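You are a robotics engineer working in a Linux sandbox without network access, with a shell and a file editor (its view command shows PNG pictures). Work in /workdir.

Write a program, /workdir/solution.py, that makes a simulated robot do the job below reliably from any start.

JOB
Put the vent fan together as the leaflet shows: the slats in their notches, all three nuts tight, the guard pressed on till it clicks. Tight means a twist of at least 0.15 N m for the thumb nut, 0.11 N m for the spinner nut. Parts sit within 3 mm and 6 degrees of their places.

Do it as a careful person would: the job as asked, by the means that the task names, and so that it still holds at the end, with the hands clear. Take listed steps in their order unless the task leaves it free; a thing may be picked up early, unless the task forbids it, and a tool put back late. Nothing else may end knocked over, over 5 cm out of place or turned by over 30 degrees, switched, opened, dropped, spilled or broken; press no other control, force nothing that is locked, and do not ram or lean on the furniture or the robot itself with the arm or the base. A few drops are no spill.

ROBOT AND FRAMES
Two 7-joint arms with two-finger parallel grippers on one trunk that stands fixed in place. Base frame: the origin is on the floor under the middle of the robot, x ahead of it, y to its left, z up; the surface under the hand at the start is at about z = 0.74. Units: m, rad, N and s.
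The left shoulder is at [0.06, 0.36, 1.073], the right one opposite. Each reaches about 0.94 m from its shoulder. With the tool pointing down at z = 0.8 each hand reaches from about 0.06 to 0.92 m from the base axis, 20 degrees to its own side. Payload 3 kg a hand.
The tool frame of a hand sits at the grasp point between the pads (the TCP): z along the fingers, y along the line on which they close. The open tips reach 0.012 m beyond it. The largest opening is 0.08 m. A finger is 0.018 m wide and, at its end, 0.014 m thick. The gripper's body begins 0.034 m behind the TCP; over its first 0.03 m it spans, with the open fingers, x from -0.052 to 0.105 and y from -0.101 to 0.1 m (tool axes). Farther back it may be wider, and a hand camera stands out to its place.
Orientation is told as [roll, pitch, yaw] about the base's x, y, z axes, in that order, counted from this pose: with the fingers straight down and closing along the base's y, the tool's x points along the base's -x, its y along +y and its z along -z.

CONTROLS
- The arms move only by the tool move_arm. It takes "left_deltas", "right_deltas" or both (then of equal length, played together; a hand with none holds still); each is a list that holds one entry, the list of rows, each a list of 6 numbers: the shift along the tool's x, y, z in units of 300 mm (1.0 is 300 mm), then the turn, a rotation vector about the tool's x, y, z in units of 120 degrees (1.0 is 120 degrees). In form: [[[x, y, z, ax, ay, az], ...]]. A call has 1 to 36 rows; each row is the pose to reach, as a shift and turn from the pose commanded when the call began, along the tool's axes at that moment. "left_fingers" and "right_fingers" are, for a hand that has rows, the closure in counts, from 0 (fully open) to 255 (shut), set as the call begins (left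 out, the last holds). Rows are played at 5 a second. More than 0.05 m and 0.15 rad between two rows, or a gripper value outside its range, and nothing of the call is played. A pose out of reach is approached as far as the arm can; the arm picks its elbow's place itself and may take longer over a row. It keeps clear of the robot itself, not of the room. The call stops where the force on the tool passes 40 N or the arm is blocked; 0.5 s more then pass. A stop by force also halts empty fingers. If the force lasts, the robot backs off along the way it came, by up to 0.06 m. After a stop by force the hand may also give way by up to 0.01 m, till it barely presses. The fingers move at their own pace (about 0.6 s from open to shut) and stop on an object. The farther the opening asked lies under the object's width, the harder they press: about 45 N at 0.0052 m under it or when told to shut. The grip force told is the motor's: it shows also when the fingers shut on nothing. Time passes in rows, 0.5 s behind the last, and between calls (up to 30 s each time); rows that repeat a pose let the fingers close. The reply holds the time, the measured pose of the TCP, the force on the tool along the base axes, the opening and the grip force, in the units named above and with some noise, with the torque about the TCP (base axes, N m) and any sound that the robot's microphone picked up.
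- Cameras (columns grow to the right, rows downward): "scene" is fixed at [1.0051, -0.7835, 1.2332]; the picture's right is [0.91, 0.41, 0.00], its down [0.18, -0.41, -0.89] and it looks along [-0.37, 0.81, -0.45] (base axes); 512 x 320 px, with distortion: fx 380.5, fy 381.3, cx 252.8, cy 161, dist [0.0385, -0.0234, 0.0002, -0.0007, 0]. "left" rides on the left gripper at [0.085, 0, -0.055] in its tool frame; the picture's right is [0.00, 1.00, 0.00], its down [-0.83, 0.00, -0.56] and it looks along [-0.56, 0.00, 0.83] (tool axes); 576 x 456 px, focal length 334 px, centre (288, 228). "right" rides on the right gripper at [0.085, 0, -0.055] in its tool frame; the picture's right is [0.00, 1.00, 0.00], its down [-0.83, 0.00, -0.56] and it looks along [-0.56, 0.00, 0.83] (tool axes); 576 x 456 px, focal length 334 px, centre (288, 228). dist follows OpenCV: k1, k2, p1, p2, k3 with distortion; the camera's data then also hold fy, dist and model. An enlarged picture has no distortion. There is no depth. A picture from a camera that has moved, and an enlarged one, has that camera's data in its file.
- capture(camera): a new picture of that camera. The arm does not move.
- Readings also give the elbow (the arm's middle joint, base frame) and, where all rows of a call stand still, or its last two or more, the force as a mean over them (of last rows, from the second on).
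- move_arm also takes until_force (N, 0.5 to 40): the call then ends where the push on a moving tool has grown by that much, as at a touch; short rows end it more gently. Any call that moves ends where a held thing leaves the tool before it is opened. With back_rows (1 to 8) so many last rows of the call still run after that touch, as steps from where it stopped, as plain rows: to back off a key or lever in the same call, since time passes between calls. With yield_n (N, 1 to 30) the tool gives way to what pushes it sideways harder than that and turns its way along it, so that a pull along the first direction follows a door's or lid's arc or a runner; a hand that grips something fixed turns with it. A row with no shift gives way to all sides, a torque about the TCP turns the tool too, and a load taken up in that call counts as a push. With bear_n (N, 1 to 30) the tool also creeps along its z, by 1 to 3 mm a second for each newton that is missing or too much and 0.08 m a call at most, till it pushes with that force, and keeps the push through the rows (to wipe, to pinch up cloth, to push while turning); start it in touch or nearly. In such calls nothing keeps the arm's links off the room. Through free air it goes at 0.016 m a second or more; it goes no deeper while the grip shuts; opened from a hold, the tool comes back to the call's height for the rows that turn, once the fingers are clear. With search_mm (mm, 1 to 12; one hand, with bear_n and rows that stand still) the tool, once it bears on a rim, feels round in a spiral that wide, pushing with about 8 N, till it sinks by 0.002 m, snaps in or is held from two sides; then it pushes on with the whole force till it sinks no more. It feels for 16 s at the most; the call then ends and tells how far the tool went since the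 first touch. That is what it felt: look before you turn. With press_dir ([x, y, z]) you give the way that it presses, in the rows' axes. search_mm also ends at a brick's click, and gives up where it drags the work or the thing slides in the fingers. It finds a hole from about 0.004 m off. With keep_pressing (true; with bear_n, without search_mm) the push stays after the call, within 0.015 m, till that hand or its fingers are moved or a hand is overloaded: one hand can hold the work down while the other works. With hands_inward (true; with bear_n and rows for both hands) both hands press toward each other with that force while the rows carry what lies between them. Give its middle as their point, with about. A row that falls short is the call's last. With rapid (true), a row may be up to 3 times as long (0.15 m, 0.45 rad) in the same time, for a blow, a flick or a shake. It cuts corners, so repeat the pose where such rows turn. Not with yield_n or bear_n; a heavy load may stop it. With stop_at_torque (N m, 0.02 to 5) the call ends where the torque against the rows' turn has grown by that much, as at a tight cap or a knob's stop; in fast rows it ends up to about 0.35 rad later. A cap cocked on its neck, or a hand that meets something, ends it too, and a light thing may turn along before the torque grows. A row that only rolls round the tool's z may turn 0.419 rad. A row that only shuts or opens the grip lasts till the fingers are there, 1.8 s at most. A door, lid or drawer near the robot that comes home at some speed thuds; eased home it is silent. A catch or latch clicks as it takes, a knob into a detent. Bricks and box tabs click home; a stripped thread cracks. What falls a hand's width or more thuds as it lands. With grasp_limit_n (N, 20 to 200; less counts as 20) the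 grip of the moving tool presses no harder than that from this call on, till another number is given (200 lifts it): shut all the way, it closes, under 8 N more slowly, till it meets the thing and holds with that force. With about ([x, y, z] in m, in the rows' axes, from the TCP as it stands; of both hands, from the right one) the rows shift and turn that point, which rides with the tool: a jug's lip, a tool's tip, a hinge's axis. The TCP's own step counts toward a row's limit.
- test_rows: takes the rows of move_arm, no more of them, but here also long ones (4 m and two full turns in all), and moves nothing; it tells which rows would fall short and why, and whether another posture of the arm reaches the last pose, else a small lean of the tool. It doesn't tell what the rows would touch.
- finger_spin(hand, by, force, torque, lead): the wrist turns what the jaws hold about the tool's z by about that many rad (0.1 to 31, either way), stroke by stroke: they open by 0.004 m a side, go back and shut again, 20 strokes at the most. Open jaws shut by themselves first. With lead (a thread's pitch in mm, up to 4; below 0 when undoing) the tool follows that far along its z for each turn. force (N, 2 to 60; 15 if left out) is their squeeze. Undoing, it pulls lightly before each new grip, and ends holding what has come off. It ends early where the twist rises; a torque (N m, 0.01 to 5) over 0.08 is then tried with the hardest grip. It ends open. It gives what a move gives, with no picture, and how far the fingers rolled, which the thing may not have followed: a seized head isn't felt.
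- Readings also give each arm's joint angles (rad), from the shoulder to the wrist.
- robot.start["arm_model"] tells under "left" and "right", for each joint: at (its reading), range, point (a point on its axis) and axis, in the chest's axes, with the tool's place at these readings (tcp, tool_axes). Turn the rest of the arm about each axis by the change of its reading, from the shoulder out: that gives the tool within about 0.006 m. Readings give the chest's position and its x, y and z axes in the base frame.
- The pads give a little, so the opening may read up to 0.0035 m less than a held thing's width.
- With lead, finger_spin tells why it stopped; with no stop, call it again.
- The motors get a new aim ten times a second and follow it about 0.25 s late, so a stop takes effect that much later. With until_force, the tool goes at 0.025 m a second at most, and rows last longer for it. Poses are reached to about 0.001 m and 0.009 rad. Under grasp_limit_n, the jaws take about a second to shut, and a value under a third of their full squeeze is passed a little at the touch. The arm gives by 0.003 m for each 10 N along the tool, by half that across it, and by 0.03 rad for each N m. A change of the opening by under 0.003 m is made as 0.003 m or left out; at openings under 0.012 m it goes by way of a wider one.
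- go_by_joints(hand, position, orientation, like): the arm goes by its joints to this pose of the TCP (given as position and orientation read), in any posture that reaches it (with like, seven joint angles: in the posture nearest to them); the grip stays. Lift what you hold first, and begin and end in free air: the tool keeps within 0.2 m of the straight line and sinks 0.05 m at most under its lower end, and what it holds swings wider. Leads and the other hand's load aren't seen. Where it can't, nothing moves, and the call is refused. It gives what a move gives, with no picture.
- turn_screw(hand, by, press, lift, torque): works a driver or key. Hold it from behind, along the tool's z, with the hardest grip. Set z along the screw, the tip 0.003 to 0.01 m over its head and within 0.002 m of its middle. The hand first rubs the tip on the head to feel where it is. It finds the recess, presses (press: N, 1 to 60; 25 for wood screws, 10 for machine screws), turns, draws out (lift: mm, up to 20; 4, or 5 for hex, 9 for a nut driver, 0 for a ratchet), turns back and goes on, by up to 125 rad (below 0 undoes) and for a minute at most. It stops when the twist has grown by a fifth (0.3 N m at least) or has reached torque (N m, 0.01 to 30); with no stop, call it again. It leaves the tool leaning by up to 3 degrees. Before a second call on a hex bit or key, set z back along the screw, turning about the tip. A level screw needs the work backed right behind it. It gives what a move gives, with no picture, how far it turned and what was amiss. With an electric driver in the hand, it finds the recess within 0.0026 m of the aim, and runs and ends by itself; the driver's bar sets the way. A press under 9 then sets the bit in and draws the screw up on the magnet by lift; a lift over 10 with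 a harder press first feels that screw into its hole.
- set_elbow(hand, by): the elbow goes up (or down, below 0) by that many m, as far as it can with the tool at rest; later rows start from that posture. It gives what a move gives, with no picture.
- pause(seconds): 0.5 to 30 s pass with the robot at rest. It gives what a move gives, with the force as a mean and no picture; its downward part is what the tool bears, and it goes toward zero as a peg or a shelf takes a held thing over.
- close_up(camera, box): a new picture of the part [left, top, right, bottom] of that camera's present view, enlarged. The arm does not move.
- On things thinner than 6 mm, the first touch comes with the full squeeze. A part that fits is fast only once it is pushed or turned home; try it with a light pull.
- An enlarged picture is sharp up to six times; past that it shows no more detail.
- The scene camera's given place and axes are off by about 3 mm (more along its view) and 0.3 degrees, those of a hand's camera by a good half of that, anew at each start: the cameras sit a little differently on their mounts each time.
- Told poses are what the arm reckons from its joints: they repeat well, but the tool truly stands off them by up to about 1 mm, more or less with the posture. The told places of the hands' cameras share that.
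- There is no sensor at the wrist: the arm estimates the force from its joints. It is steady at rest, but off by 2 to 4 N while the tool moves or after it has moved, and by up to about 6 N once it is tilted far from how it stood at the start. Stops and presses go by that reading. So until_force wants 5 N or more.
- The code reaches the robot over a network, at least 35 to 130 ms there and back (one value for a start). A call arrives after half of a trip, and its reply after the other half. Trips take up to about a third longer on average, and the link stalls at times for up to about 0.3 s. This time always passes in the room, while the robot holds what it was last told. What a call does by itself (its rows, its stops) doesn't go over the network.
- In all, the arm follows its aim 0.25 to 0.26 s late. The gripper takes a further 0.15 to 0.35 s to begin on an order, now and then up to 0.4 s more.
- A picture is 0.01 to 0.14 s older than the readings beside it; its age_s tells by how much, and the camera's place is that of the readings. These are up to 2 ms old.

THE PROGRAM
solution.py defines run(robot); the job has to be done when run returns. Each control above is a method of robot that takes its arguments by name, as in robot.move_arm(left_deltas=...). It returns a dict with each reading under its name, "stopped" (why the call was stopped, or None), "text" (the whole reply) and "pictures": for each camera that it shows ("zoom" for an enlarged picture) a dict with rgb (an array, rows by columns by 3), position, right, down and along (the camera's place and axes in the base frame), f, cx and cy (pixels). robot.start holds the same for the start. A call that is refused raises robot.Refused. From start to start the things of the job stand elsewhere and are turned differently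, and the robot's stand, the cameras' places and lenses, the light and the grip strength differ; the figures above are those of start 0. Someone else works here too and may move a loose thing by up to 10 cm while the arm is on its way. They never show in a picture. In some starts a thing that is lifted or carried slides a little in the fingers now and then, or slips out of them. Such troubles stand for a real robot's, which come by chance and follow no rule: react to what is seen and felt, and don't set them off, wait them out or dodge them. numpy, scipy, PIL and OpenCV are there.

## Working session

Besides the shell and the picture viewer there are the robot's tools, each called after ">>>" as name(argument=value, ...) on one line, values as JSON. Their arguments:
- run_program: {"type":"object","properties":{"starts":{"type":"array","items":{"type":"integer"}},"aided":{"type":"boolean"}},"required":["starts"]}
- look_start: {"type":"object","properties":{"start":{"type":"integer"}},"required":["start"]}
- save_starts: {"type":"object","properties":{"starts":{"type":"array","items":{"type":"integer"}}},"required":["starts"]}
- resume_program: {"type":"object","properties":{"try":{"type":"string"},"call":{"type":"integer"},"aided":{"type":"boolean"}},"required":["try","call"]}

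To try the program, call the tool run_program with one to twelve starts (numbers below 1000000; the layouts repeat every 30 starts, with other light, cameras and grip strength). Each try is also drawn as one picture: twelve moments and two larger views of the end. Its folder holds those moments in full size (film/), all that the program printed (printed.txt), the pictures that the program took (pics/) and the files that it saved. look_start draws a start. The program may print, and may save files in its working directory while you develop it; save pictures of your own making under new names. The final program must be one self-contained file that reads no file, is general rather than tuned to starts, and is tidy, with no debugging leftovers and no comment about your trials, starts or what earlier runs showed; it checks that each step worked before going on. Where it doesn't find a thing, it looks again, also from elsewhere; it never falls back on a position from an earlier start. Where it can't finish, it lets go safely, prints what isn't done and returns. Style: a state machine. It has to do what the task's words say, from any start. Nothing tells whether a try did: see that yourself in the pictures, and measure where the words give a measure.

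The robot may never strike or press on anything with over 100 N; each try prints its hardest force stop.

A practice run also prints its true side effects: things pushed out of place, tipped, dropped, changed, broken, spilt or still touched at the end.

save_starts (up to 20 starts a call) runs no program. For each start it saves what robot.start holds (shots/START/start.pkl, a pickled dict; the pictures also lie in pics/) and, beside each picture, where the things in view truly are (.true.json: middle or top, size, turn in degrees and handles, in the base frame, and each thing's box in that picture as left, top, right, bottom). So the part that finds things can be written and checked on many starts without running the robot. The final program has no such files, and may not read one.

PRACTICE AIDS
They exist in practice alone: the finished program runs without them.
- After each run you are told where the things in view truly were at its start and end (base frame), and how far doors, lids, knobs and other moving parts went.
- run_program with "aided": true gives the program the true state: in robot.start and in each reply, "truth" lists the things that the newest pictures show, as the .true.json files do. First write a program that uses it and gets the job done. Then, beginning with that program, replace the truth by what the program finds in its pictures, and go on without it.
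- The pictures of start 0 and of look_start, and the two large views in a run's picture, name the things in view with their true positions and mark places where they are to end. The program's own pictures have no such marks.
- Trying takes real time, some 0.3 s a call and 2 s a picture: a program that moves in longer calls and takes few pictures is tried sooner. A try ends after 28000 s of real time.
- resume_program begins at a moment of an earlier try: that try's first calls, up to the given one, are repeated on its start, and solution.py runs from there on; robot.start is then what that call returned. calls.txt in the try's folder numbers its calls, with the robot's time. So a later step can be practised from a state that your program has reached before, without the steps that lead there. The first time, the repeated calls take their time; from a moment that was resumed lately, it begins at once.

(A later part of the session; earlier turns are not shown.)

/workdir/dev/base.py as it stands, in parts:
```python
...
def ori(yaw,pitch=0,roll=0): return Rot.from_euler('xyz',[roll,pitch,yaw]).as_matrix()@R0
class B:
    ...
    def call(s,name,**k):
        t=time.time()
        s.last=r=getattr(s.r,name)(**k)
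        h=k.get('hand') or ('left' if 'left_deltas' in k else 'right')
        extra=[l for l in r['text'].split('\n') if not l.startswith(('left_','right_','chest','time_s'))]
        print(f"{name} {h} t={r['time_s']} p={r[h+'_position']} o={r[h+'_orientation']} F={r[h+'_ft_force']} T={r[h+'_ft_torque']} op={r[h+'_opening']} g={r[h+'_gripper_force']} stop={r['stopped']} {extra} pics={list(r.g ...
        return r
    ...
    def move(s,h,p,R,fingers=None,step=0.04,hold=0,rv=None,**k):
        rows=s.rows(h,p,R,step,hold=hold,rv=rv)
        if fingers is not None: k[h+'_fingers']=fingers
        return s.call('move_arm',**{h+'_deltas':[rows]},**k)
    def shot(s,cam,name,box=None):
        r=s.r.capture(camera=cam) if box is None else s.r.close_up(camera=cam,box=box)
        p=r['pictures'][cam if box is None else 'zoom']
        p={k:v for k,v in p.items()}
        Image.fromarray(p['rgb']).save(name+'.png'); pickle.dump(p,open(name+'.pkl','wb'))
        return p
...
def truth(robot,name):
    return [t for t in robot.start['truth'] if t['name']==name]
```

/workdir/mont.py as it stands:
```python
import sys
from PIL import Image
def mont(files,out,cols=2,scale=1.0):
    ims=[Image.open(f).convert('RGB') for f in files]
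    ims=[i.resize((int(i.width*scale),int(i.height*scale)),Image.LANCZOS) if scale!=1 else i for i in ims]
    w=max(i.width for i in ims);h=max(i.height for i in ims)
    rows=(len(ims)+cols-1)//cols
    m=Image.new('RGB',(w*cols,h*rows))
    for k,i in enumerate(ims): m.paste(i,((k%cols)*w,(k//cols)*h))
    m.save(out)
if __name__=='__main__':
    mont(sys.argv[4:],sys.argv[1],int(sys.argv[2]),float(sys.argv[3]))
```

View /tmp/a.png

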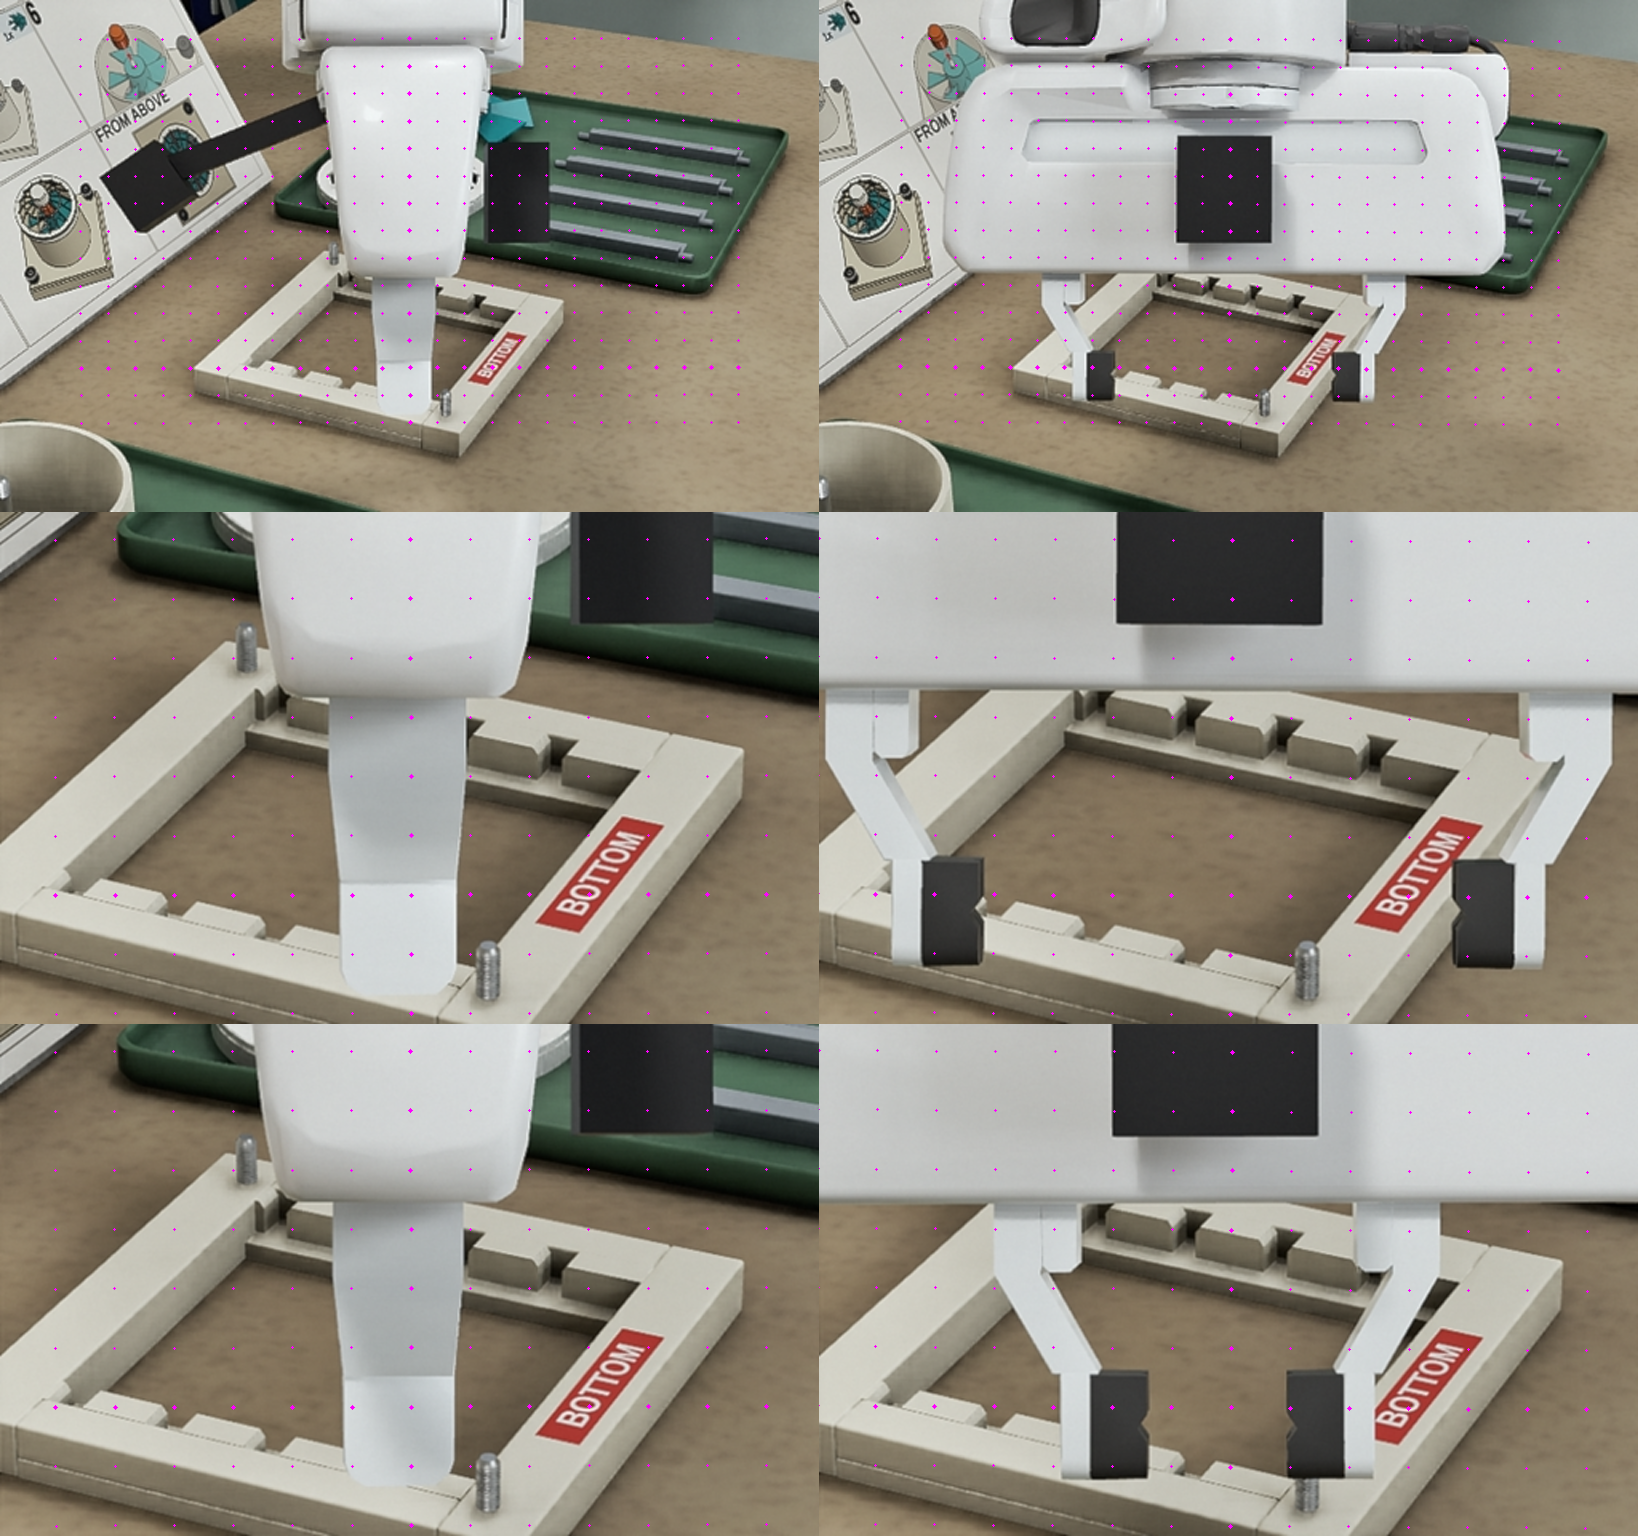

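View /tmp/b.png

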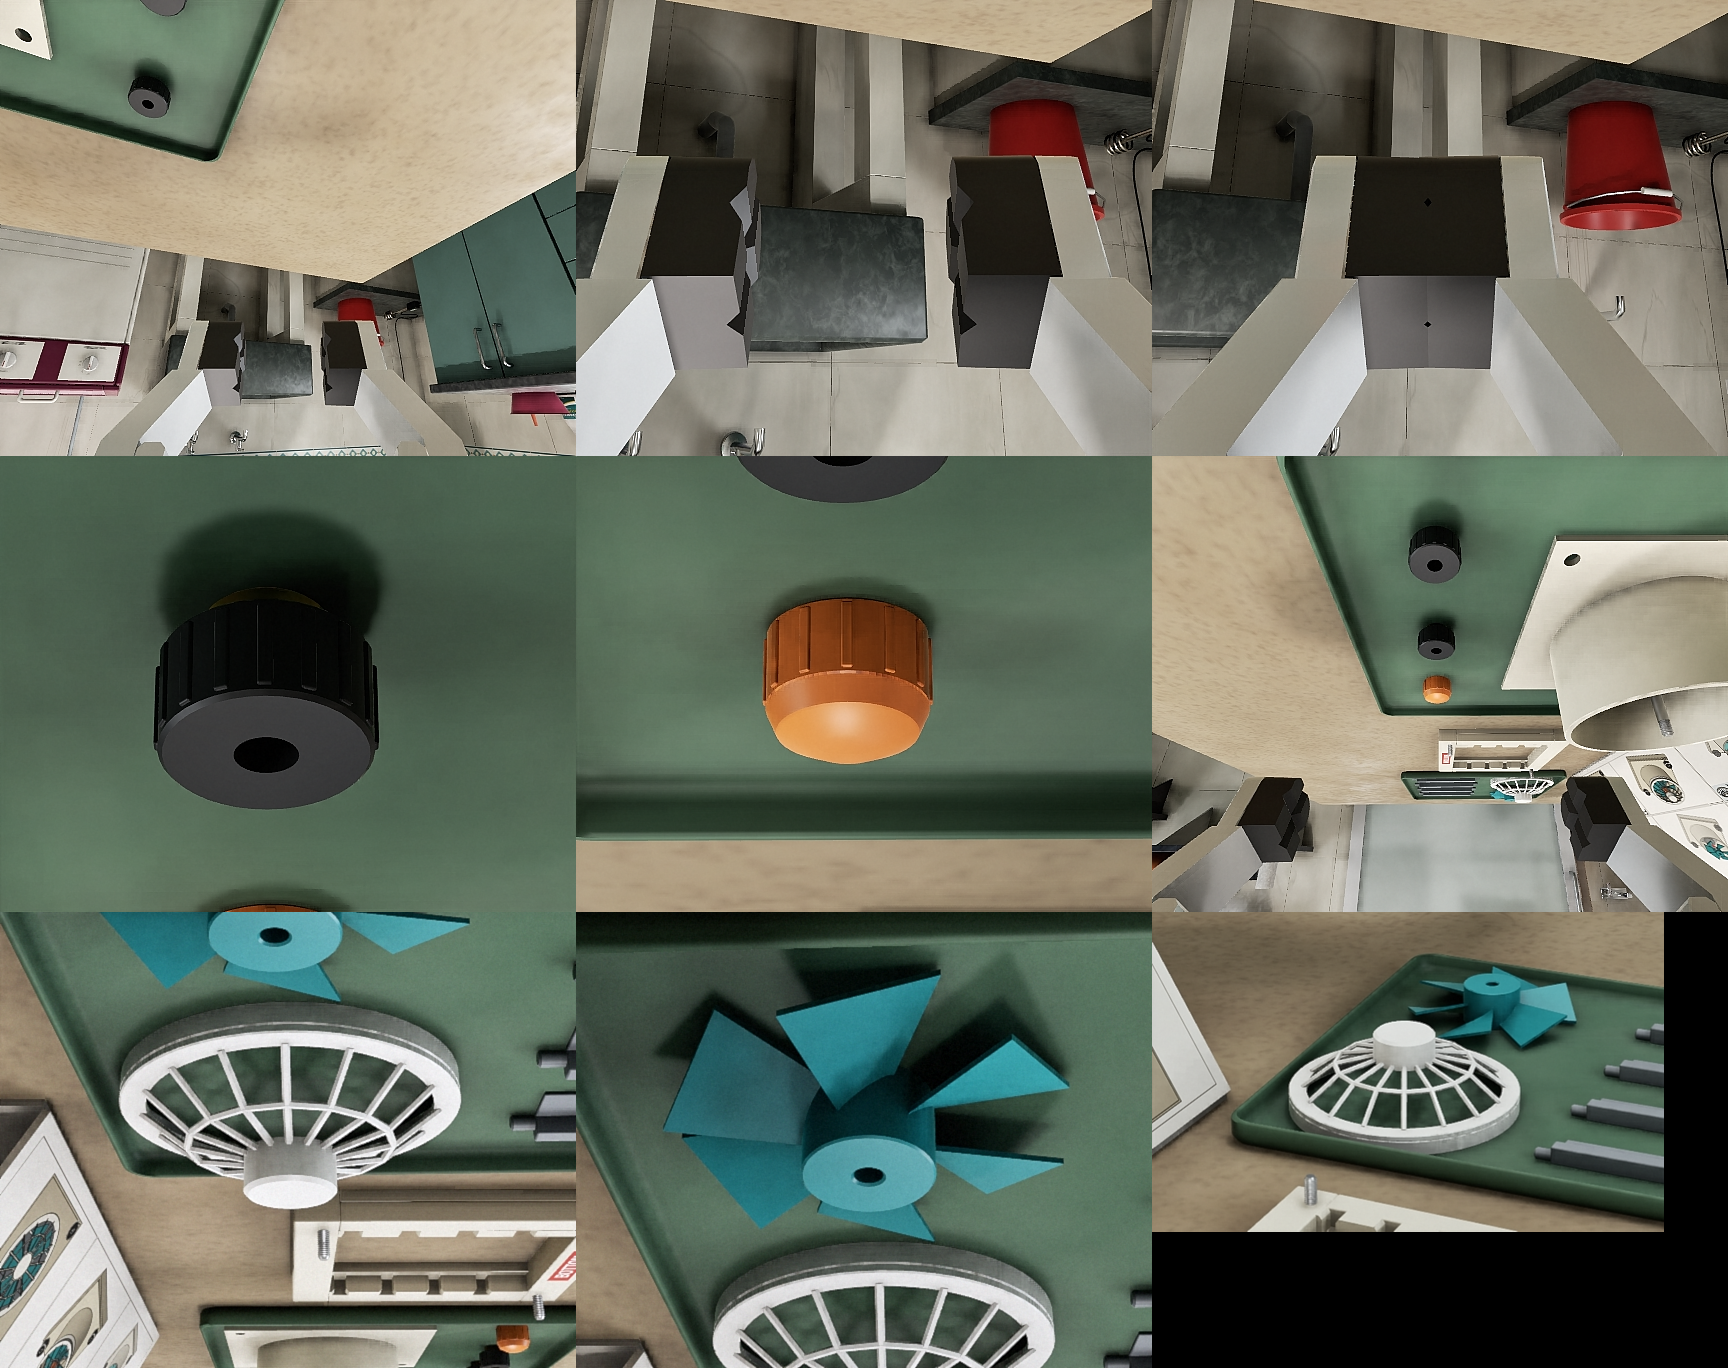

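```bash
cd /workdir/dev; cat >> base.py <<'EOF'
def zoombox(k,cx=288,cy=228): return [int(cx-288/k),int(cy-228/k),int(cx+288/k),int(cy+228/k)]
def cnt(w): return int(round(255*(1-w/0.08)))
def rz(a): return np.array([[np.cos(a),-np.sin(a),0],[np.sin(a),np.cos(a),0],[0,0,1]])
def grip(b,h,c,n=5,**k):
    return b.call('move_arm',**{h+'_deltas':[[[0.]*6]*n],h+'_fingers':c},**k)
def sshot(b,name,X,k=6):
    sc=b.r.start['pictures']['scene'] if 'scene' in b.r.start.get('pictures',{}) else b.r.capture(camera='scene')['pictures']['scene']
    q=np.array([sc['right'],sc['down'],sc['along']])@(np.array(X)-sc['position']); u=sc['f']*q[0]/q[2]+sc['cx']; v=sc['f']*q[1]/q[2]+sc['cy']
    b.shot('scene',name,[int(u-256/k),int(v-160/k),int(u+256/k),int(v+160/k)])
EOF
sed -i 's/extra=\[l for l in r\[.text.\].split(.\\n.) if not l.startswith((.left_.,.right_.,.chest.,.time_s.))\]/extra=[l for l in r["text"].split("\\n") if not l.startswith(("left_","right_","chest","time_s","left joints","right joints"))]/' base.py
cat > e3.py <<'EOF'
def run(robot):
    b=B(robot)
    h='left'
    F=np.array([0.644,-0.014,0.756])
    sl=sorted(truth(robot,'louvre slat'),key=lambda t:t['centre'][1])
    for i,(t,u) in enumerate(zip(sl,(0.032,0.004,-0.024,-0.052))):
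        yaw=np.radians(1.6)
        c=np.array([0.7102,0.229,0])+rz(yaw)@[0,0.055*(i-1)-0.009,0]
        depth=0.005
        zt=0.7535-depth+0.012
        b.move(h,[c[0],c[1],0.80],ori(yaw),fingers=cnt(0.02))
        b.move(h,[c[0],c[1],0.78],ori(yaw),hold=1)
        if i==0: b.shot(h,'s_pre')
        b.move(h,[c[0],c[1],zt],ori(yaw),step=0.01,hold=1)
        grip(b,h,255)
        b.move(h,[c[0],c[1],0.81],ori(yaw),step=0.02)
        if i==0: b.shot(h,'s_held')
        b.move(h,[F[0]+u,F[1],0.81],ori(-np.pi/2))
        b.move(h,[F[0]+u,F[1],0.785],ori(-np.pi/2),step=0.01,hold=1)
        b.move(h,[F[0]+u,F[1],0.778],ori(-np.pi/2),step=0.01,hold=1)
        b.shot(h,f's_over{i}')
        b.move(h,[F[0]+u,F[1],zt],ori(-np.pi/2),step=0.002,hold=1,until_force=6)
        b.shot(h,f's_in{i}')
        grip(b,h,cnt(0.013))
        b.move(h,[F[0]+u,F[1],0.82],ori(-np.pi/2),step=0.02)
        print(b.r.capture(camera='scene')['truth'][:5])
    b.shot(h,'s_done')
    b.move(h,[0.62,0.3,0.95],ori(0),fingers=0)
    sshot(b,'s_done_sc',F,5)
    h='right'
    H=np.array([0.592,-0.295,0.744])
    b.move(h,[H[0],H[1],0.9],ori(0),fingers=cnt(0.056))
    b.move(h,[H[0],H[1],0.84],ori(0),hold=1)
    b.shot(h,'h_pre')
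    b.move(h,[H[0],H[1],0.786],ori(0),step=0.005,hold=1,until_force=6)
    grip(b,h,255)
    b.move(h,[H[0],H[1],0.84],ori(0),step=0.02)
    b.call('pause',seconds=1)
    b.shot(h,'h_held')
    sshot(b,'h_held_sc',[H[0],H[1],0.83],3)
    b.move(h,[F[0],F[1],0.84],ori(0))
    b.move(h,[F[0],F[1],0.818],ori(0),step=0.01,hold=1)
    b.shot(h,'h_over')
    b.move(h,[F[0],F[1],0.795],ori(0),step=0.002,hold=1,until_force=8)
    b.shot(h,'h_in')
    grip(b,h,cnt(0.056))
    b.move(h,[F[0],F[1],0.9],ori(0),step=0.02)
    sshot(b,'h_done_sc',F,4)
    print(b.r.capture(camera='scene')['truth'])
EOF
cat base.py e3.py > ../solution.py
```

```text
(no output)
```

>>> run_program(starts=[0], aided=true)

```text
start 0: the program ran to its end; ended at 109 s after 79 calls; force stops 0; side effects: pressed on drying rack with the arm or base; picture: runs/005_start0/film.png
truly, at the start (base frame, m): louvre frame middle [0.644, -0.014, 0.755], turned 90.0 degrees; louvre slat middle [0.711, 0.174, 0.749], turned -178.0 degrees; louvre slat middle [0.71, 0.229, 0.749], turned -178.0 degrees; louvre slat middle [0.708, 0.284, 0.749], turned -178.0 degrees; louvre slat middle [0.707, 0.339, 0.749], turned -178.0 degrees; motor housing middle [0.592, -0.295, 0.78], turned 90.0 degrees; fan wheel middle [0.559, 0.321, 0.755], turned 92.0 degrees; thumb nut middle [0.725, -0.37, 0.752], turned 90.0 degrees; thumb nut middle [0.725, -0.3, 0.752], turned 90.0 degrees; spinner nut middle [0.725, -0.225, 0.753], turned 90.0 degrees; finger guard middle [0.563, 0.193, 0.765], turned 92.0 degrees; fan leaflet middle [0.372, -0.037, 0.873], turned 89.0 degrees; fan housing tray middle [0.64, -0.295, 0.747], turned 90.0 degrees; slat tray middle [0.641, 0.255, 0.747], turned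 92.0 degrees
truly, at the end (base frame, m): louvre frame middle [0.644, -0.014, 0.755], turned 90.0 degrees; louvre slat middle [0.685, -0.014, 0.751], turned 90.0 degrees; louvre slat middle [0.657, -0.014, 0.751], turned 90.0 degrees; louvre slat middle [0.629, -0.014, 0.751], turned 90.0 degrees; louvre slat middle [0.601, -0.014, 0.751], turned 90.0 degrees; motor housing middle [0.645, -0.014, 0.792], turned 90.0 degrees; fan wheel middle [0.559, 0.321, 0.755], turned 92.0 degrees; thumb nut middle [0.725, -0.37, 0.752], turned 90.0 degrees; thumb nut middle [0.725, -0.3, 0.752], turned 90.0 degrees; spinner nut middle [0.725, -0.225, 0.753], turned 90.0 degrees; finger guard middle [0.563, 0.193, 0.765], turned 92.0 degrees; slat tray middle [0.641, 0.255, 0.747], turned 92.0 degrees; fan leaflet middle [0.372, -0.037, 0.873], turned 89.0 degrees; fan housing tray middle [0.64, -0.295, 0.747], turned 90.0 degrees
ded pose now lies on the row's line, as far along as the tool got"] pics=[]
move_arm right t=107.4 p=[0.6446, -0.0137, 0.8036] o=[0.0, 0.0, 0.0] F=[1.1, 1.6, 1.8] T=[-0.23, 0.13, 0.1] op=0.0559 g=0.0 stop=None ['hardest press of base, trunk or arm so far: 204 N', 'stops so far: 1'] pics=[]
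move_arm right t=109.0 p=[0.6434, -0.0146, 0.8994] o=[0.0, 0.0, 0.0] F=[2.5, 0.4, -2.0] T=[-0.12, 0.25, -0.16] op=0.0562 g=0.1 stop=None ['hardest press of base, trunk or arm so far: 204 N', 'stops so far: 1'] pics=[]
[{'name': 'louvre frame', 'centre': [0.644, -0.014, 0.755], 'size': [0.16, 0.16, 0.03], 'yaw': 90.0, 'tilt': 0, 'foot_top_z': [0.74, 0.77]}, {'name': 'louvre slat', 'centre': [0.685, -0.014, 0.751], 'size': [0.128, 0.026, 0.01], 'yaw': 90.0, 'tilt': 0, 'foot_top_z': [0.746, 0.755]}, {'name': 'louvre slat', 'centre': [0.657, -0.014, 0.751], 'size': [0.128, 0.026, 0.01], 'yaw': 90.0, 'tilt': 0, 'foot_top_z': [0.746, 0.755]}, {'name': 'louvre slat', 'centre': [0.629, -0.014, 0.751], 'size': [0.128, 0.026, 0.01], 'yaw': 90.0, 'tilt': 0, 'foot_top_z': [0.746, 0.755]}, {'name': 'louvre slat', 'centre': [0.601, -0.014, 0.751], 'size': [0.128, 0.026, 0.01], 'yaw': 90.0, 'tilt': 0, 'foot_top_z': [0.746, 0.755]}, {'name': 'motor housing', 'centre': [0.645, -0.014, 0.792], 'size': [0.154, 0.154, 0.072], 'yaw': 90.0, 'tilt': 0, 'foot_top_z': [0.756, 0.828]}, {'name': 'fan wheel', 'centre': [0.559, 0.321, 0.755], 'size': [0.091, 0.096, 0.022], 'yaw': 92.0, 'tilt': 0, 'foot_top_z': [0.744, 0.766]}, {'name': 'thumb nut', 'centre': [0.725, -0.37, 0.752], 'size': [0.023, 0.023, 0.017], 'yaw': 90.0, 'tilt': 0, 'foot_top_z': [0.744, 0.761]}, {'name': 'thumb nut', 'centre': [0.725, -0.3, 0.752], 'size': [0.023, 0.023, 0.017], 'yaw': 90.0, 'tilt': 0, 'foot_top_z': [0.744, 0.761]}, {'name': 'spinner nut', 'centre': [0.725, -0.225, 0.753], 'size': [0.023, 0.023, 0.018], 'yaw': 90.0, 'tilt': 0, 'foot_top_z': [0.744, 0.762]}, {'name': 'finger guard', 'centre': [0.563, 0.193, 0.765], 'size': [0.12, 0.12, 0.042], 'yaw': 92.0, 'tilt': 0, 'foot_top_z': [0.744, 0.786]}, {'name': 'slat tray',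 'centre': [0.641, 0.255, 0.747], 'size': [0.26, 0.3, 0.014], 'yaw': 92.0, 'tilt': 0, 'foot_top_z': [0.74, 0.754]}, {'name': 'fan leaflet', 'centre': [0.372, -0.037, 0.873], 'size': [0.42, 0.193, 0.265], 'yaw': 89.0, 'tilt': 0, 'foot_top_z': [0.74, 1.005]}, {'name': 'fan housing tray', 'centre': [0.64, -0.295, 0.747], 'size': [0.25, 0.28, 0.014], 'yaw': 90.0, 'tilt': 0, 'foot_top_z': [0.74, 0.754]}]
```

```bash
cd /workdir; cut -c1-420 runs/005_start0/printed.txt | grep -v '^\[{' | sed 's/pics=\[\]//'
```

```text
move_arm left t=2.6 p=[0.7127, 0.1644, 0.8007] o=[0.0, 0.005, 0.023] F=[-1.2, 1.6, -0.6] T=[-0.18, -0.04, 0.05] op=0.0205 g=0.0 stop=None [] 
move_arm left t=3.5 p=[0.7118, 0.1655, 0.7799] o=[0.002, -0.004, 0.031] F=[-0.6, 0.6, -1.6] T=[-0.13, -0.03, 0.03] op=0.0205 g=0.0 stop=None [] 
move_arm left t=5.0 p=[0.7117, 0.1647, 0.7599] o=[0.002, -0.004, 0.031] F=[0.3, 2.1, 0.4] T=[-0.25, 0.03, -0.03] op=0.0205 g=0.1 stop=None [] 
move_arm left t=7.0 p=[0.7118, 0.1647, 0.7599] o=[-0.002, 0.003, 0.031] F=[-1.0, 0.6, -0.7] T=[-0.16, -0.04, 0.1] op=0.0067 g=45.3 stop=None [] 
move_arm left t=8.1 p=[0.7116, 0.1655, 0.8105] o=[-0.003, 0.0, 0.023] F=[1.3, -1.2, -2.4] T=[0.13, 0.15, -0.1] op=0.0067 g=45.3 stop=None [] 
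move_arm left t=12.7 p=[0.6809, 0.0066, 0.8097] o=[0.003, 0.002, -1.381] F=[-1.0, 0.4, -2.7] T=[-0.09, -0.01, -0.04] op=0.0067 g=45.0 stop=None ['left hand out of reach, approached as far as the arm can: row 12 (row 12: the arm would meet the other arm; short by 0.007 m and 0.07 rad)'] 
move_arm left t=14.3 p=[0.6755, -0.0145, 0.7845] o=[0.002, 0.003, -1.576] F=[-1.4, -0.3, -0.1] T=[-0.02, -0.18, 0.01] op=0.0067 g=44.9 stop=None [] 
move_arm left t=15.3 p=[0.6764, -0.0138, 0.7777] o=[0.005, -0.005, -1.568] F=[0.6, 0.2, -1.0] T=[-0.04, 0.02, 0.06] op=0.0067 g=45.1 stop=None [] 
move_arm left t=18.2 p=[0.6759, -0.0137, 0.7619] o=[-0.004, -0.002, -1.567] F=[-0.7, 0.1, -0.3] T=[-0.03, -0.09, 0.05] op=0.0067 g=45.1 stop=stopped in row 10 (left hand): the force on the tool changed by as much as was asked; the commanded pose now lies on the row's line, as far along as the tool got ["stopped in row 10 (left hand): the force on the tool changed by as much as was asked; the commanded pose now lies o
move_arm left t=20.3 p=[0.6758, -0.0137, 0.7619] o=[-0.004, -0.002, -1.567] F=[-0.7, 0.2, -0.5] T=[-0.05, -0.07, 0.06] op=0.0127 g=0.0 stop=None [] 
move_arm left t=21.2 p=[0.6756, -0.0137, 0.7848] o=[-0.004, -0.002, -1.567] F=[-1.4, 0.3, -1.8] T=[-0.14, -0.2, -0.13] op=0.0127 g=0.0 stop=None ['left hand out of reach, approached as far as the arm can: row 2 (row 2: the arm would meet the other arm; short by 0.016 m and 0.0 rad)'] 
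move_arm left t=24.5 p=[0.7106, 0.2191, 0.8008] o=[0.002, -0.003, 0.026] F=[0.5, 1.2, -1.8] T=[-0.26, 0.13, 0.04] op=0.0197 g=0.1 stop=None [] 
move_arm left t=25.5 p=[0.7106, 0.2202, 0.7796] o=[0.004, -0.002, 0.024] F=[0.6, 0.3, -0.3] T=[-0.17, 0.12, 0.14] op=0.0197 g=0.2 stop=None [] 
move_arm left t=26.6 p=[0.7109, 0.2205, 0.7602] o=[0.0, 0.005, 0.033] F=[-0.6, 0.5, -1.4] T=[-0.12, -0.04, 0.05] op=0.0197 g=0.0 stop=None [] 
move_arm left t=28.6 p=[0.7109, 0.2204, 0.7603] o=[0.0, 0.005, 0.033] F=[-0.7, 0.4, -1.4] T=[-0.1, -0.04, 0.04] op=0.0067 g=45.0 stop=None [] 
move_arm left t=29.8 p=[0.7096, 0.2197, 0.8105] o=[-0.005, 0.0, 0.024] F=[-1.5, 0.7, -0.7] T=[-0.14, -0.17, -0.04] op=0.0067 g=45.2 stop=None [] 
move_arm left t=32.8 p=[0.6552, 0.0086, 0.8087] o=[0.002, -0.005, -1.422] F=[-0.6, 0.2, -2.8] T=[0.02, -0.03, 0.05] op=0.0067 g=45.3 stop=None ['left hand out of reach, approached as far as the arm can: row 12 (row 12: the arm would meet the other arm; short by 0.003 m and 0.017 rad)'] 
move_arm left t=33.5 p=[0.6544, 0.0065, 0.8083] o=[0.0, 0.004, -1.431] F=[-0.6, 0.2, -0.5] T=[0.0, -0.02, 0.09] op=0.0067 g=45.0 stop=None ['left hand out of reach, approached as far as the arm can: row 1 (row 1: the arm would meet the other arm; short by 0.006 m and 0.035 rad)'] 
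move_arm left t=35.4 p=[0.6479, -0.0142, 0.7777] o=[-0.001, -0.004, -1.569] F=[-0.7, -0.6, 1.6] T=[-0.02, 0.02, -0.09] op=0.0067 g=45.2 stop=None [] 
move_arm left t=38.2 p=[0.6482, -0.0139, 0.7623] o=[-0.001, 0.002, -1.567] F=[-1.6, -1.2, 2.7] T=[0.36, -0.3, 0.13] op=0.0067 g=45.1 stop=None [] 
move_arm left t=40.5 p=[0.6482, -0.0139, 0.7601] o=[-0.002, 0.002, -1.576] F=[-1.9, 1.2, -1.2] T=[-0.16, -0.28, 0.16] op=0.0127 g=0.0 stop=None [] 
move_arm left t=41.5 p=[0.648, -0.0141, 0.7857] o=[0.002, 0.002, -1.567] F=[-0.3, 0.5, 0.2] T=[-0.19, -0.13, -0.05] op=0.0127 g=0.0 stop=None ['left hand out of reach, approached as far as the arm can: row 2 (row 2: the arm would meet the other arm; short by 0.015 m and 0.0 rad)'] 
move_arm left t=44.7 p=[0.7094, 0.2748, 0.7992] o=[-0.007, -0.003, 0.024] F=[-1.5, -0.8, 0.9] T=[-0.01, -0.18, -0.02] op=0.0197 g=0.1 stop=None [] 
move_arm left t=45.7 p=[0.7094, 0.2751, 0.7802] o=[0.004, 0.002, 0.031] F=[-2.2, 1.2, -0.7] T=[-0.13, -0.25, 0.05] op=0.0197 g=0.1 stop=None [] 
move_arm left t=46.9 p=[0.7084, 0.2749, 0.7605] o=[0.003, 0.002, 0.023] F=[-0.3, -0.4, -1.9] T=[0.03, -0.1, 0.02] op=0.0197 g=0.0 stop=None [] 
move_arm left t=49.2 p=[0.7084, 0.2749, 0.7605] o=[0.003, 0.002, 0.023] F=[-0.3, -0.5, -1.8] T=[0.05, -0.08, 0.04] op=0.0067 g=44.8 stop=None [] 
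move_arm left t=50.4 p=[0.7086, 0.275, 0.81] o=[-0.005, -0.004, 0.031] F=[0.3, 0.8, 0.1] T=[-0.09, -0.04, -0.11] op=0.0067 g=44.4 stop=None [] 
move_arm left t=53.6 p=[0.6255, 0.0023, 0.8096] o=[-0.004, 0.0, -1.478] F=[-2.3, 1.3, -0.8] T=[-0.22, -0.25, -0.01] op=0.0067 g=45.0 stop=None ['left hand out of reach, approached as far as the arm can: row 13 (row 13: the arm would meet the other arm; short by 0.017 m and 0.087 rad)'] 
move_arm left t=55.2 p=[0.6198, -0.0135, 0.7848] o=[0.0, 0.004, -1.571] F=[0.2, 3.6, 0.2] T=[-0.44, -0.07, 0.01] op=0.0067 g=45.2 stop=None [] 
move_arm left t=56.1 p=[0.6202, -0.0142, 0.7779] o=[0.003, -0.004, -1.569] F=[-1.6, 1.2, -0.6] T=[-0.22, -0.3, 0.13] op=0.0067 g=44.9 stop=None [] 
move_arm left t=59.1 p=[0.62, -0.0143, 0.7622] o=[0.002, 0.002, -1.571] F=[-2.1, 0.7, -0.1] T=[-0.13, -0.15, 0.05] op=0.0067 g=45.3 stop=stopped in row 10 (left hand): the force on the tool changed by as much as was asked; the commanded pose now lies on the row's line, as far along as the tool got ["stopped in row 10 (left hand): the force on the tool changed by as much as was asked; the commanded pose now lies on th
move_arm left t=61.4 p=[0.6201, -0.0142, 0.7622] o=[0.002, 0.002, -1.571] F=[-2.1, 0.5, -0.3] T=[-0.11, -0.15, 0.06] op=0.0127 g=0.1 stop=None [] 
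move_arm left t=62.4 p=[0.6199, -0.0137, 0.7974] o=[0.002, 0.0, -1.571] F=[-1.2, -0.3, -2.1] T=[-0.03, -0.21, -0.14] op=0.0127 g=0.1 stop=None ['left hand out of reach, approached as far as the arm can: row 2 (row 2: the arm would meet the other arm; short by 0.004 m and 0.0 rad)'] 
move_arm left t=65.6 p=[0.707, 0.3292, 0.7995] o=[-0.005, 0.003, 0.026] F=[0.8, 0.5, -1.1] T=[-0.16, -0.02, -0.01] op=0.0197 g=0.0 stop=None [] 
move_arm left t=66.6 p=[0.7078, 0.3311, 0.7799] o=[0.007, -0.002, 0.033] F=[-1.1, 1.4, -0.3] T=[-0.23, -0.24, 0.01] op=0.0197 g=0.0 stop=None [] 
move_arm left t=67.8 p=[0.7074, 0.3293, 0.7605] o=[-0.004, 0.001, 0.024] F=[-2.3, -0.4, -0.3] T=[-0.08, -0.37, 0.05] op=0.0197 g=0.0 stop=None [] 
move_arm left t=69.8 p=[0.7074, 0.3293, 0.7605] o=[-0.004, 0.001, 0.024] F=[-2.3, -0.3, -0.1] T=[-0.08, -0.36, 0.06] op=0.0067 g=44.6 stop=None [] 
move_arm left t=70.9 p=[0.7068, 0.3306, 0.8097] o=[-0.004, 0.003, 0.024] F=[-1.8, 1.2, -1.3] T=[-0.16, -0.24, 0.02] op=0.0067 g=44.9 stop=None [] 
move_arm left t=74.5 p=[0.5945, -0.015, 0.8081] o=[0.007, 0.007, -1.559] F=[-0.4, 1.2, -0.6] T=[-0.2, 0.02, 0.07] op=0.0067 g=44.9 stop=None [] 
move_arm left t=75.9 p=[0.5913, -0.0142, 0.7846] o=[-0.003, -0.002, -1.578] F=[-0.1, -0.2, -0.4] T=[0.01, -0.09, 0.11] op=0.0067 g=44.7 stop=None [] 
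move_arm left t=76.9 p=[0.5919, -0.0139, 0.7786] o=[-0.004, -0.002, -1.567] F=[-3.1, -1.3, -1.2] T=[0.02, -0.34, 0.07] op=0.0067 g=44.6 stop=None [] 
move_arm left t=79.4 p=[0.5924, -0.0141, 0.7681] o=[0.003, 0.004, -1.567] F=[0.4, -1.4, -0.7] T=[0.16, -0.05, 0.11] op=0.0067 g=44.8 stop=stopped in row 8 (left hand): the force on the tool changed by as much as was asked; the commanded pose now lies on the row's line, as far along as the tool got ["stopped in row 8 (left hand): the force on the tool changed by as much as was asked; the commanded pose now lies on the
move_arm left t=81.7 p=[0.5924, -0.0141, 0.7681] o=[0.003, 0.002, -1.575] F=[0.9, -0.6, -1.9] T=[0.15, 0.03, 0.11] op=0.0127 g=0.1 stop=None [] 
move_arm left t=82.6 p=[0.5922, -0.0133, 0.798] o=[0.003, 0.002, -1.575] F=[0.5, 0.5, 0.3] T=[-0.03, 0.02, 0.1] op=0.0127 g=0.0 stop=None ['left hand out of reach, approached as far as the arm can: row 2 (row 2: the arm would meet the other arm; short by 0.004 m and 0.0 rad)'] 
move_arm left t=86.3 p=[0.6171, 0.2868, 0.9429] o=[-0.009, 0.0, -0.052] F=[0.1, 0.9, -0.3] T=[-0.15, 0.07, -0.08] op=0.0794 g=0.0 stop=stopped in row 13 (left hand): the arm was blocked (upper arm on something outside); the commanded pose is now the measured one ['the left upper arm leant on something, up to 208 N', 'hardest press of base, trunk or arm so far: 204 N', 'stops so far: 1', 'stopped in row 13 (left hand)
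move_arm right t=88.3 p=[0.5917, -0.2955, 0.9002] o=[0.004, 0.0, 0.002] F=[1.1, 2.4, 0.0] T=[-0.4, 0.25, -0.11] op=0.0559 g=0.1 stop=None ['hardest press of base, trunk or arm so far: 204 N', 'stops so far: 1'] 
move_arm right t=89.5 p=[0.592, -0.2955, 0.8401] o=[0.0, 0.0, 0.0] F=[0.0, 0.4, 1.7] T=[-0.01, 0.1, 0.09] op=0.0559 g=0.0 stop=None ['hardest press of base, trunk or arm so far: 204 N', 'stops so far: 1'] 
move_arm right t=92.7 p=[0.5921, -0.2948, 0.7912] o=[0.0, -0.002, 0.0] F=[0.8, 0.5, 3.0] T=[-0.13, 0.1, 0.22] op=0.0556 g=0.2 stop=stopped in row 12 (right hand): the force on the tool changed by as much as was asked; the commanded pose now lies on the row's line, as far along as the tool got ['hardest press of base, trunk or arm so far: 204 N', 'stops so far: 1', "stopped in row 12 (right hand): the force on the too
move_arm right t=95.1 p=[0.5919, -0.2948, 0.791] o=[0.0, 0.0, 0.0] F=[0.2, 1.9, 1.3] T=[-0.7, 0.26, 0.17] op=0.041 g=45.2 stop=None ['hardest press of base, trunk or arm so far: 204 N', 'stops so far: 1'] 
move_arm right t=96.2 p=[0.5914, -0.2955, 0.8395] o=[0.0, 0.0, 0.0] F=[0.8, 2.1, -3.4] T=[-0.32, 0.21, -0.07] op=0.041 g=45.3 stop=None ['hardest press of base, trunk or arm so far: 204 N', 'stops so far: 1'] 
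pause right t=97.8 p=[0.5923, -0.295, 0.8397] o=[0.0, 0.0, 0.0] F=[1.3, 1.5, -3.2] T=[-0.25, 0.31, -0.06] op=0.041 g=44.9 stop=None ['hardest press of base, trunk or arm so far: 204 N', 'stops so far: 1'] 
move_arm right t=100.4 p=[0.6442, -0.014, 0.8403] o=[0.0, 0.0, -0.002] F=[2.1, 0.7, -3.7] T=[-0.1, 0.32, -0.04] op=0.041 g=44.7 stop=None ['hardest press of base, trunk or arm so far: 204 N', 'stops so far: 1'] 
move_arm right t=101.8 p=[0.6437, -0.0143, 0.818] o=[0.0, 0.0, 0.0] F=[2.2, -0.5, -1.8] T=[0.04, 0.34, 0.08] op=0.041 g=44.8 stop=None ['hardest press of base, trunk or arm so far: 204 N', 'stops so far: 1'] 
move_arm right t=105.2 p=[0.6444, -0.0138, 0.8031] o=[0.0, 0.0, 0.0] F=[1.1, -0.3, -1.1] T=[0.07, 0.21, 0.16] op=0.041 g=44.9 stop=stopped in row 12 (right hand): the force on the tool changed by as much as was asked; the commanded pose now lies on the row's line, as far along as the tool got ['hardest press of base, trunk or arm so far: 204 N', 'stops so far: 1', "stopped in row 12 (right hand): the force on the too
move_arm right t=107.4 p=[0.6446, -0.0137, 0.8036] o=[0.0, 0.0, 0.0] F=[1.1, 1.6, 1.8] T=[-0.23, 0.13, 0.1] op=0.0559 g=0.0 stop=None ['hardest press of base, trunk or arm so far: 204 N', 'stops so far: 1'] 
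move_arm right t=109.0 p=[0.6434, -0.0146, 0.8994] o=[0.0, 0.0, 0.0] F=[2.5, 0.4, -2.0] T=[-0.12, 0.25, -0.16] op=0.0562 g=0.1 stop=None ['hardest press of base, trunk or arm so far: 204 N', 'stops so far: 1'] 
```

View /workdir/runs/005_start0/film.png

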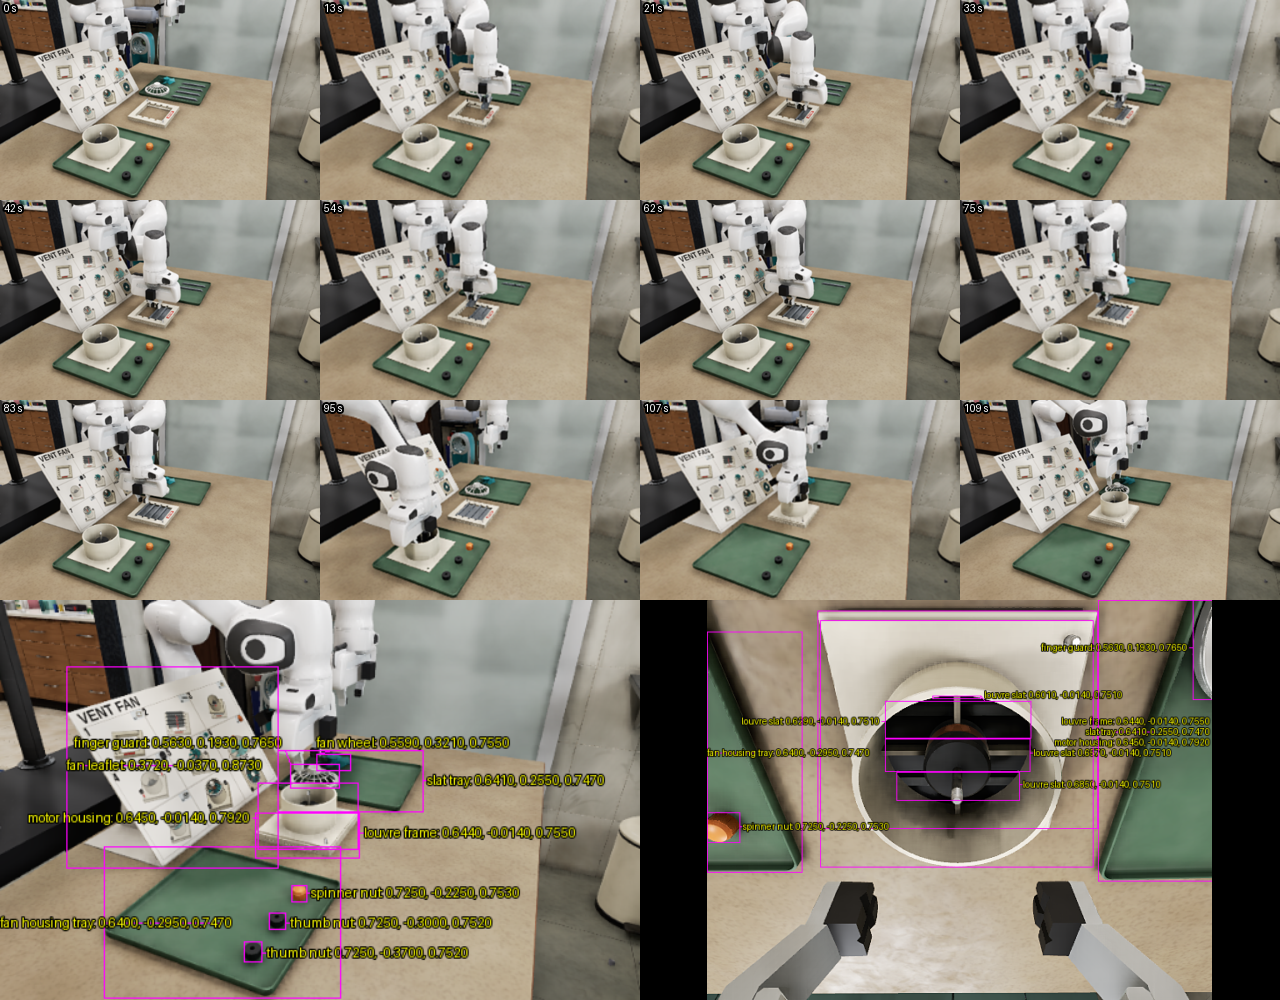

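```bash
cd /workdir; sed -n 55,64p runs/005_start0/calls.txt | cut -c1-250; sed -i 's/ op={r\[h+._opening.\]}/ el={r[h+"_elbow"]} q={r[h+"_joint angles"]}&/' dev/base.py; python3 --version; grep -n 'print(f' dev/base.py; python3 mont.py /tmp/a.png 2 1.6 shots/10/pics/000_scene.png shots/13/pics/000_scene.png shots/12/pics/000_scene.png shots/9/pics/000_scene.png
```

```text
55 79.5 s capture
56 81.7 s move_arm
57 82.6 s move_arm
58 82.7 s capture
59 82.8 s capture
60 86.3 s move_arm
61 86.4 s close_up
62 88.3 s move_arm
63 89.5 s move_arm
64 89.5 s capture
Python 3.13.15
16:        print(f"{name} {h} t={r['time_s']} p={r[h+'_position']} o={r[h+'_orientation']} F={r[h+'_ft_force']} T={r[h+'_ft_torque']} el={r[h+"_elbow"]} q={r[h+"_joint angles"]} op={r[h+'_opening']} g={r[h+'_gripper_force']} stop={r['stopped']} {extra} pics={list(r.get('pictures',{}))}")
```

View /tmp/a.png

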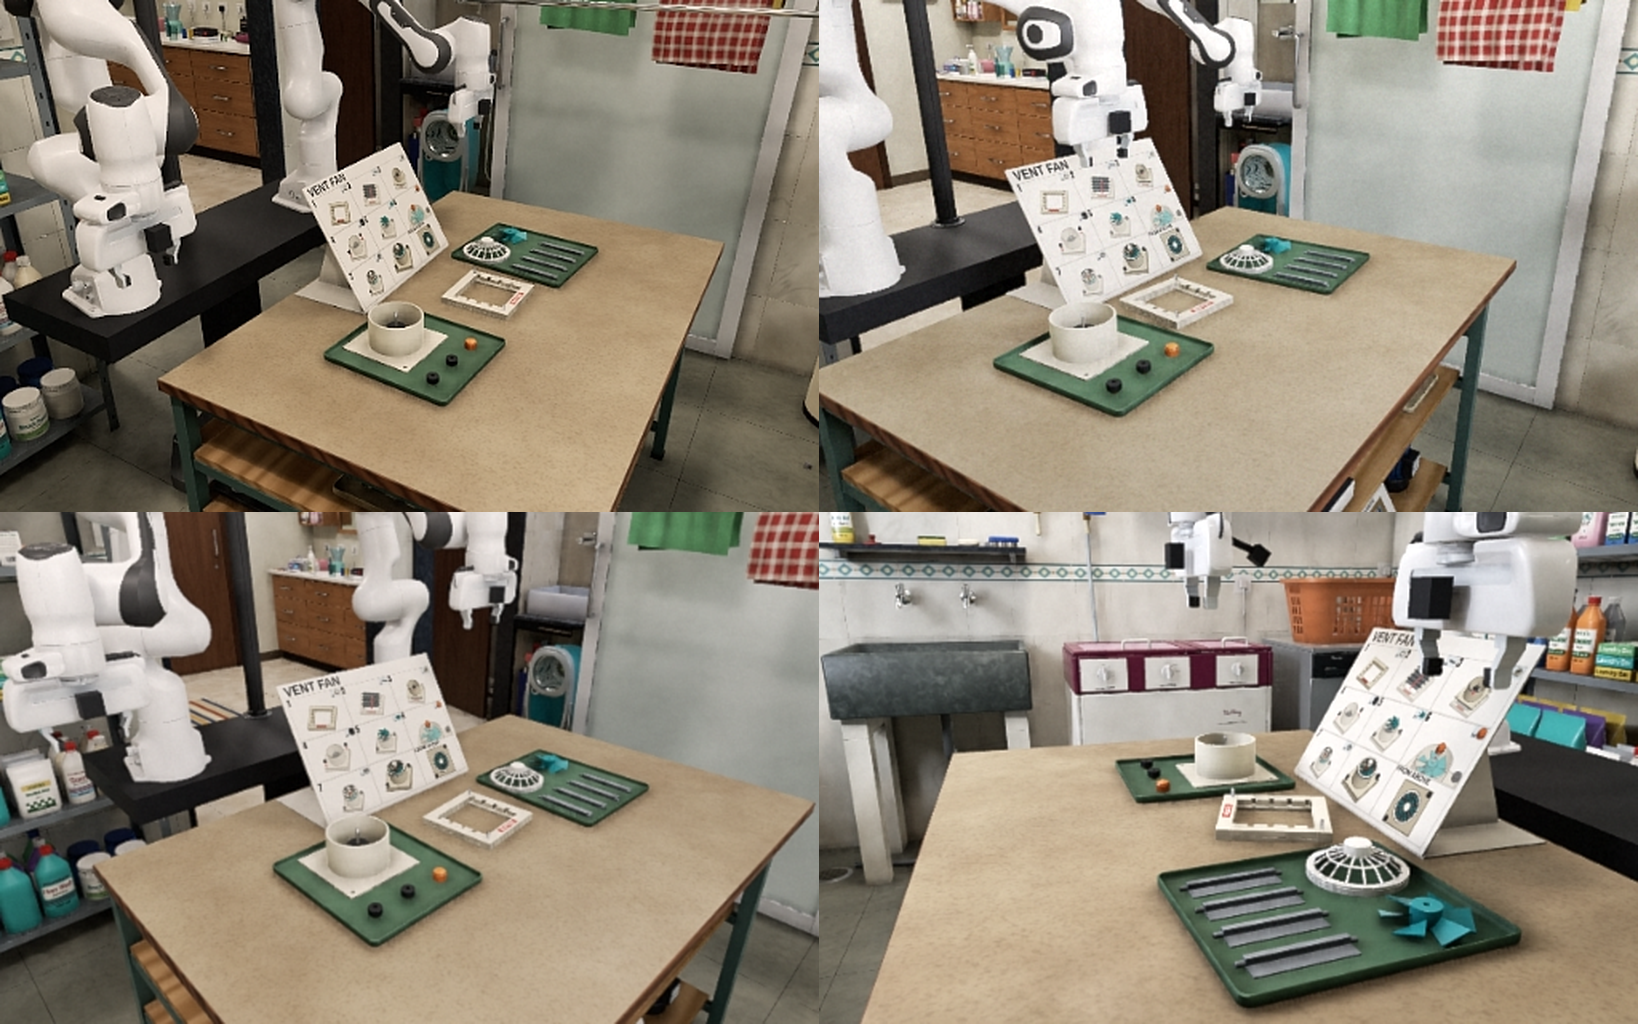

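```bash
cd /workdir/dev; cat > e4.py <<'EOF'
def aim(campos,target,up=np.array([0,0,1.])):
    al=np.array(target,float)-campos; al/=np.linalg.norm(al)
    rt=np.cross(up,al); rt/=np.linalg.norm(rt)
    dn=np.cross(al,rt)
    C=np.array([[0,1,0],[-0.8266,0,-0.5628],[-0.5628,0,0.8266]])
    R=np.array([rt,dn,al]).T@C
    u,_,vt=np.linalg.svd(R);R=u@vt
    return np.array(campos)-R@np.array([0.085,0,-0.055]),R
def run(robot):
    print(robot.start['text'])
    b=B(robot)
    h='right'
    b.move(h,[0.55,-0.4,1.05],ori(0))
    b.move(h,[0.55,-0.4,1.05],ori(1.57))
    for i,(c,t) in enumerate((([0.55,-0.45,1.15],[0.3,0.4,1.45]),([0.55,-0.45,1.15],[0.6,0.4,1.45]),([0.35,-0.45,1.15],[0.3,0.4,1.45]))):
        p,R=aim(np.array(c),t)
        print(p,R)
        b.move(h,p,R,hold=1)
        b.shot(h,f'rack{i}')
        b.shot(h,f'rackz{i}',zoombox(2))
EOF
cat base.py e4.py > ../solution.py
```

```text
(no output)
```

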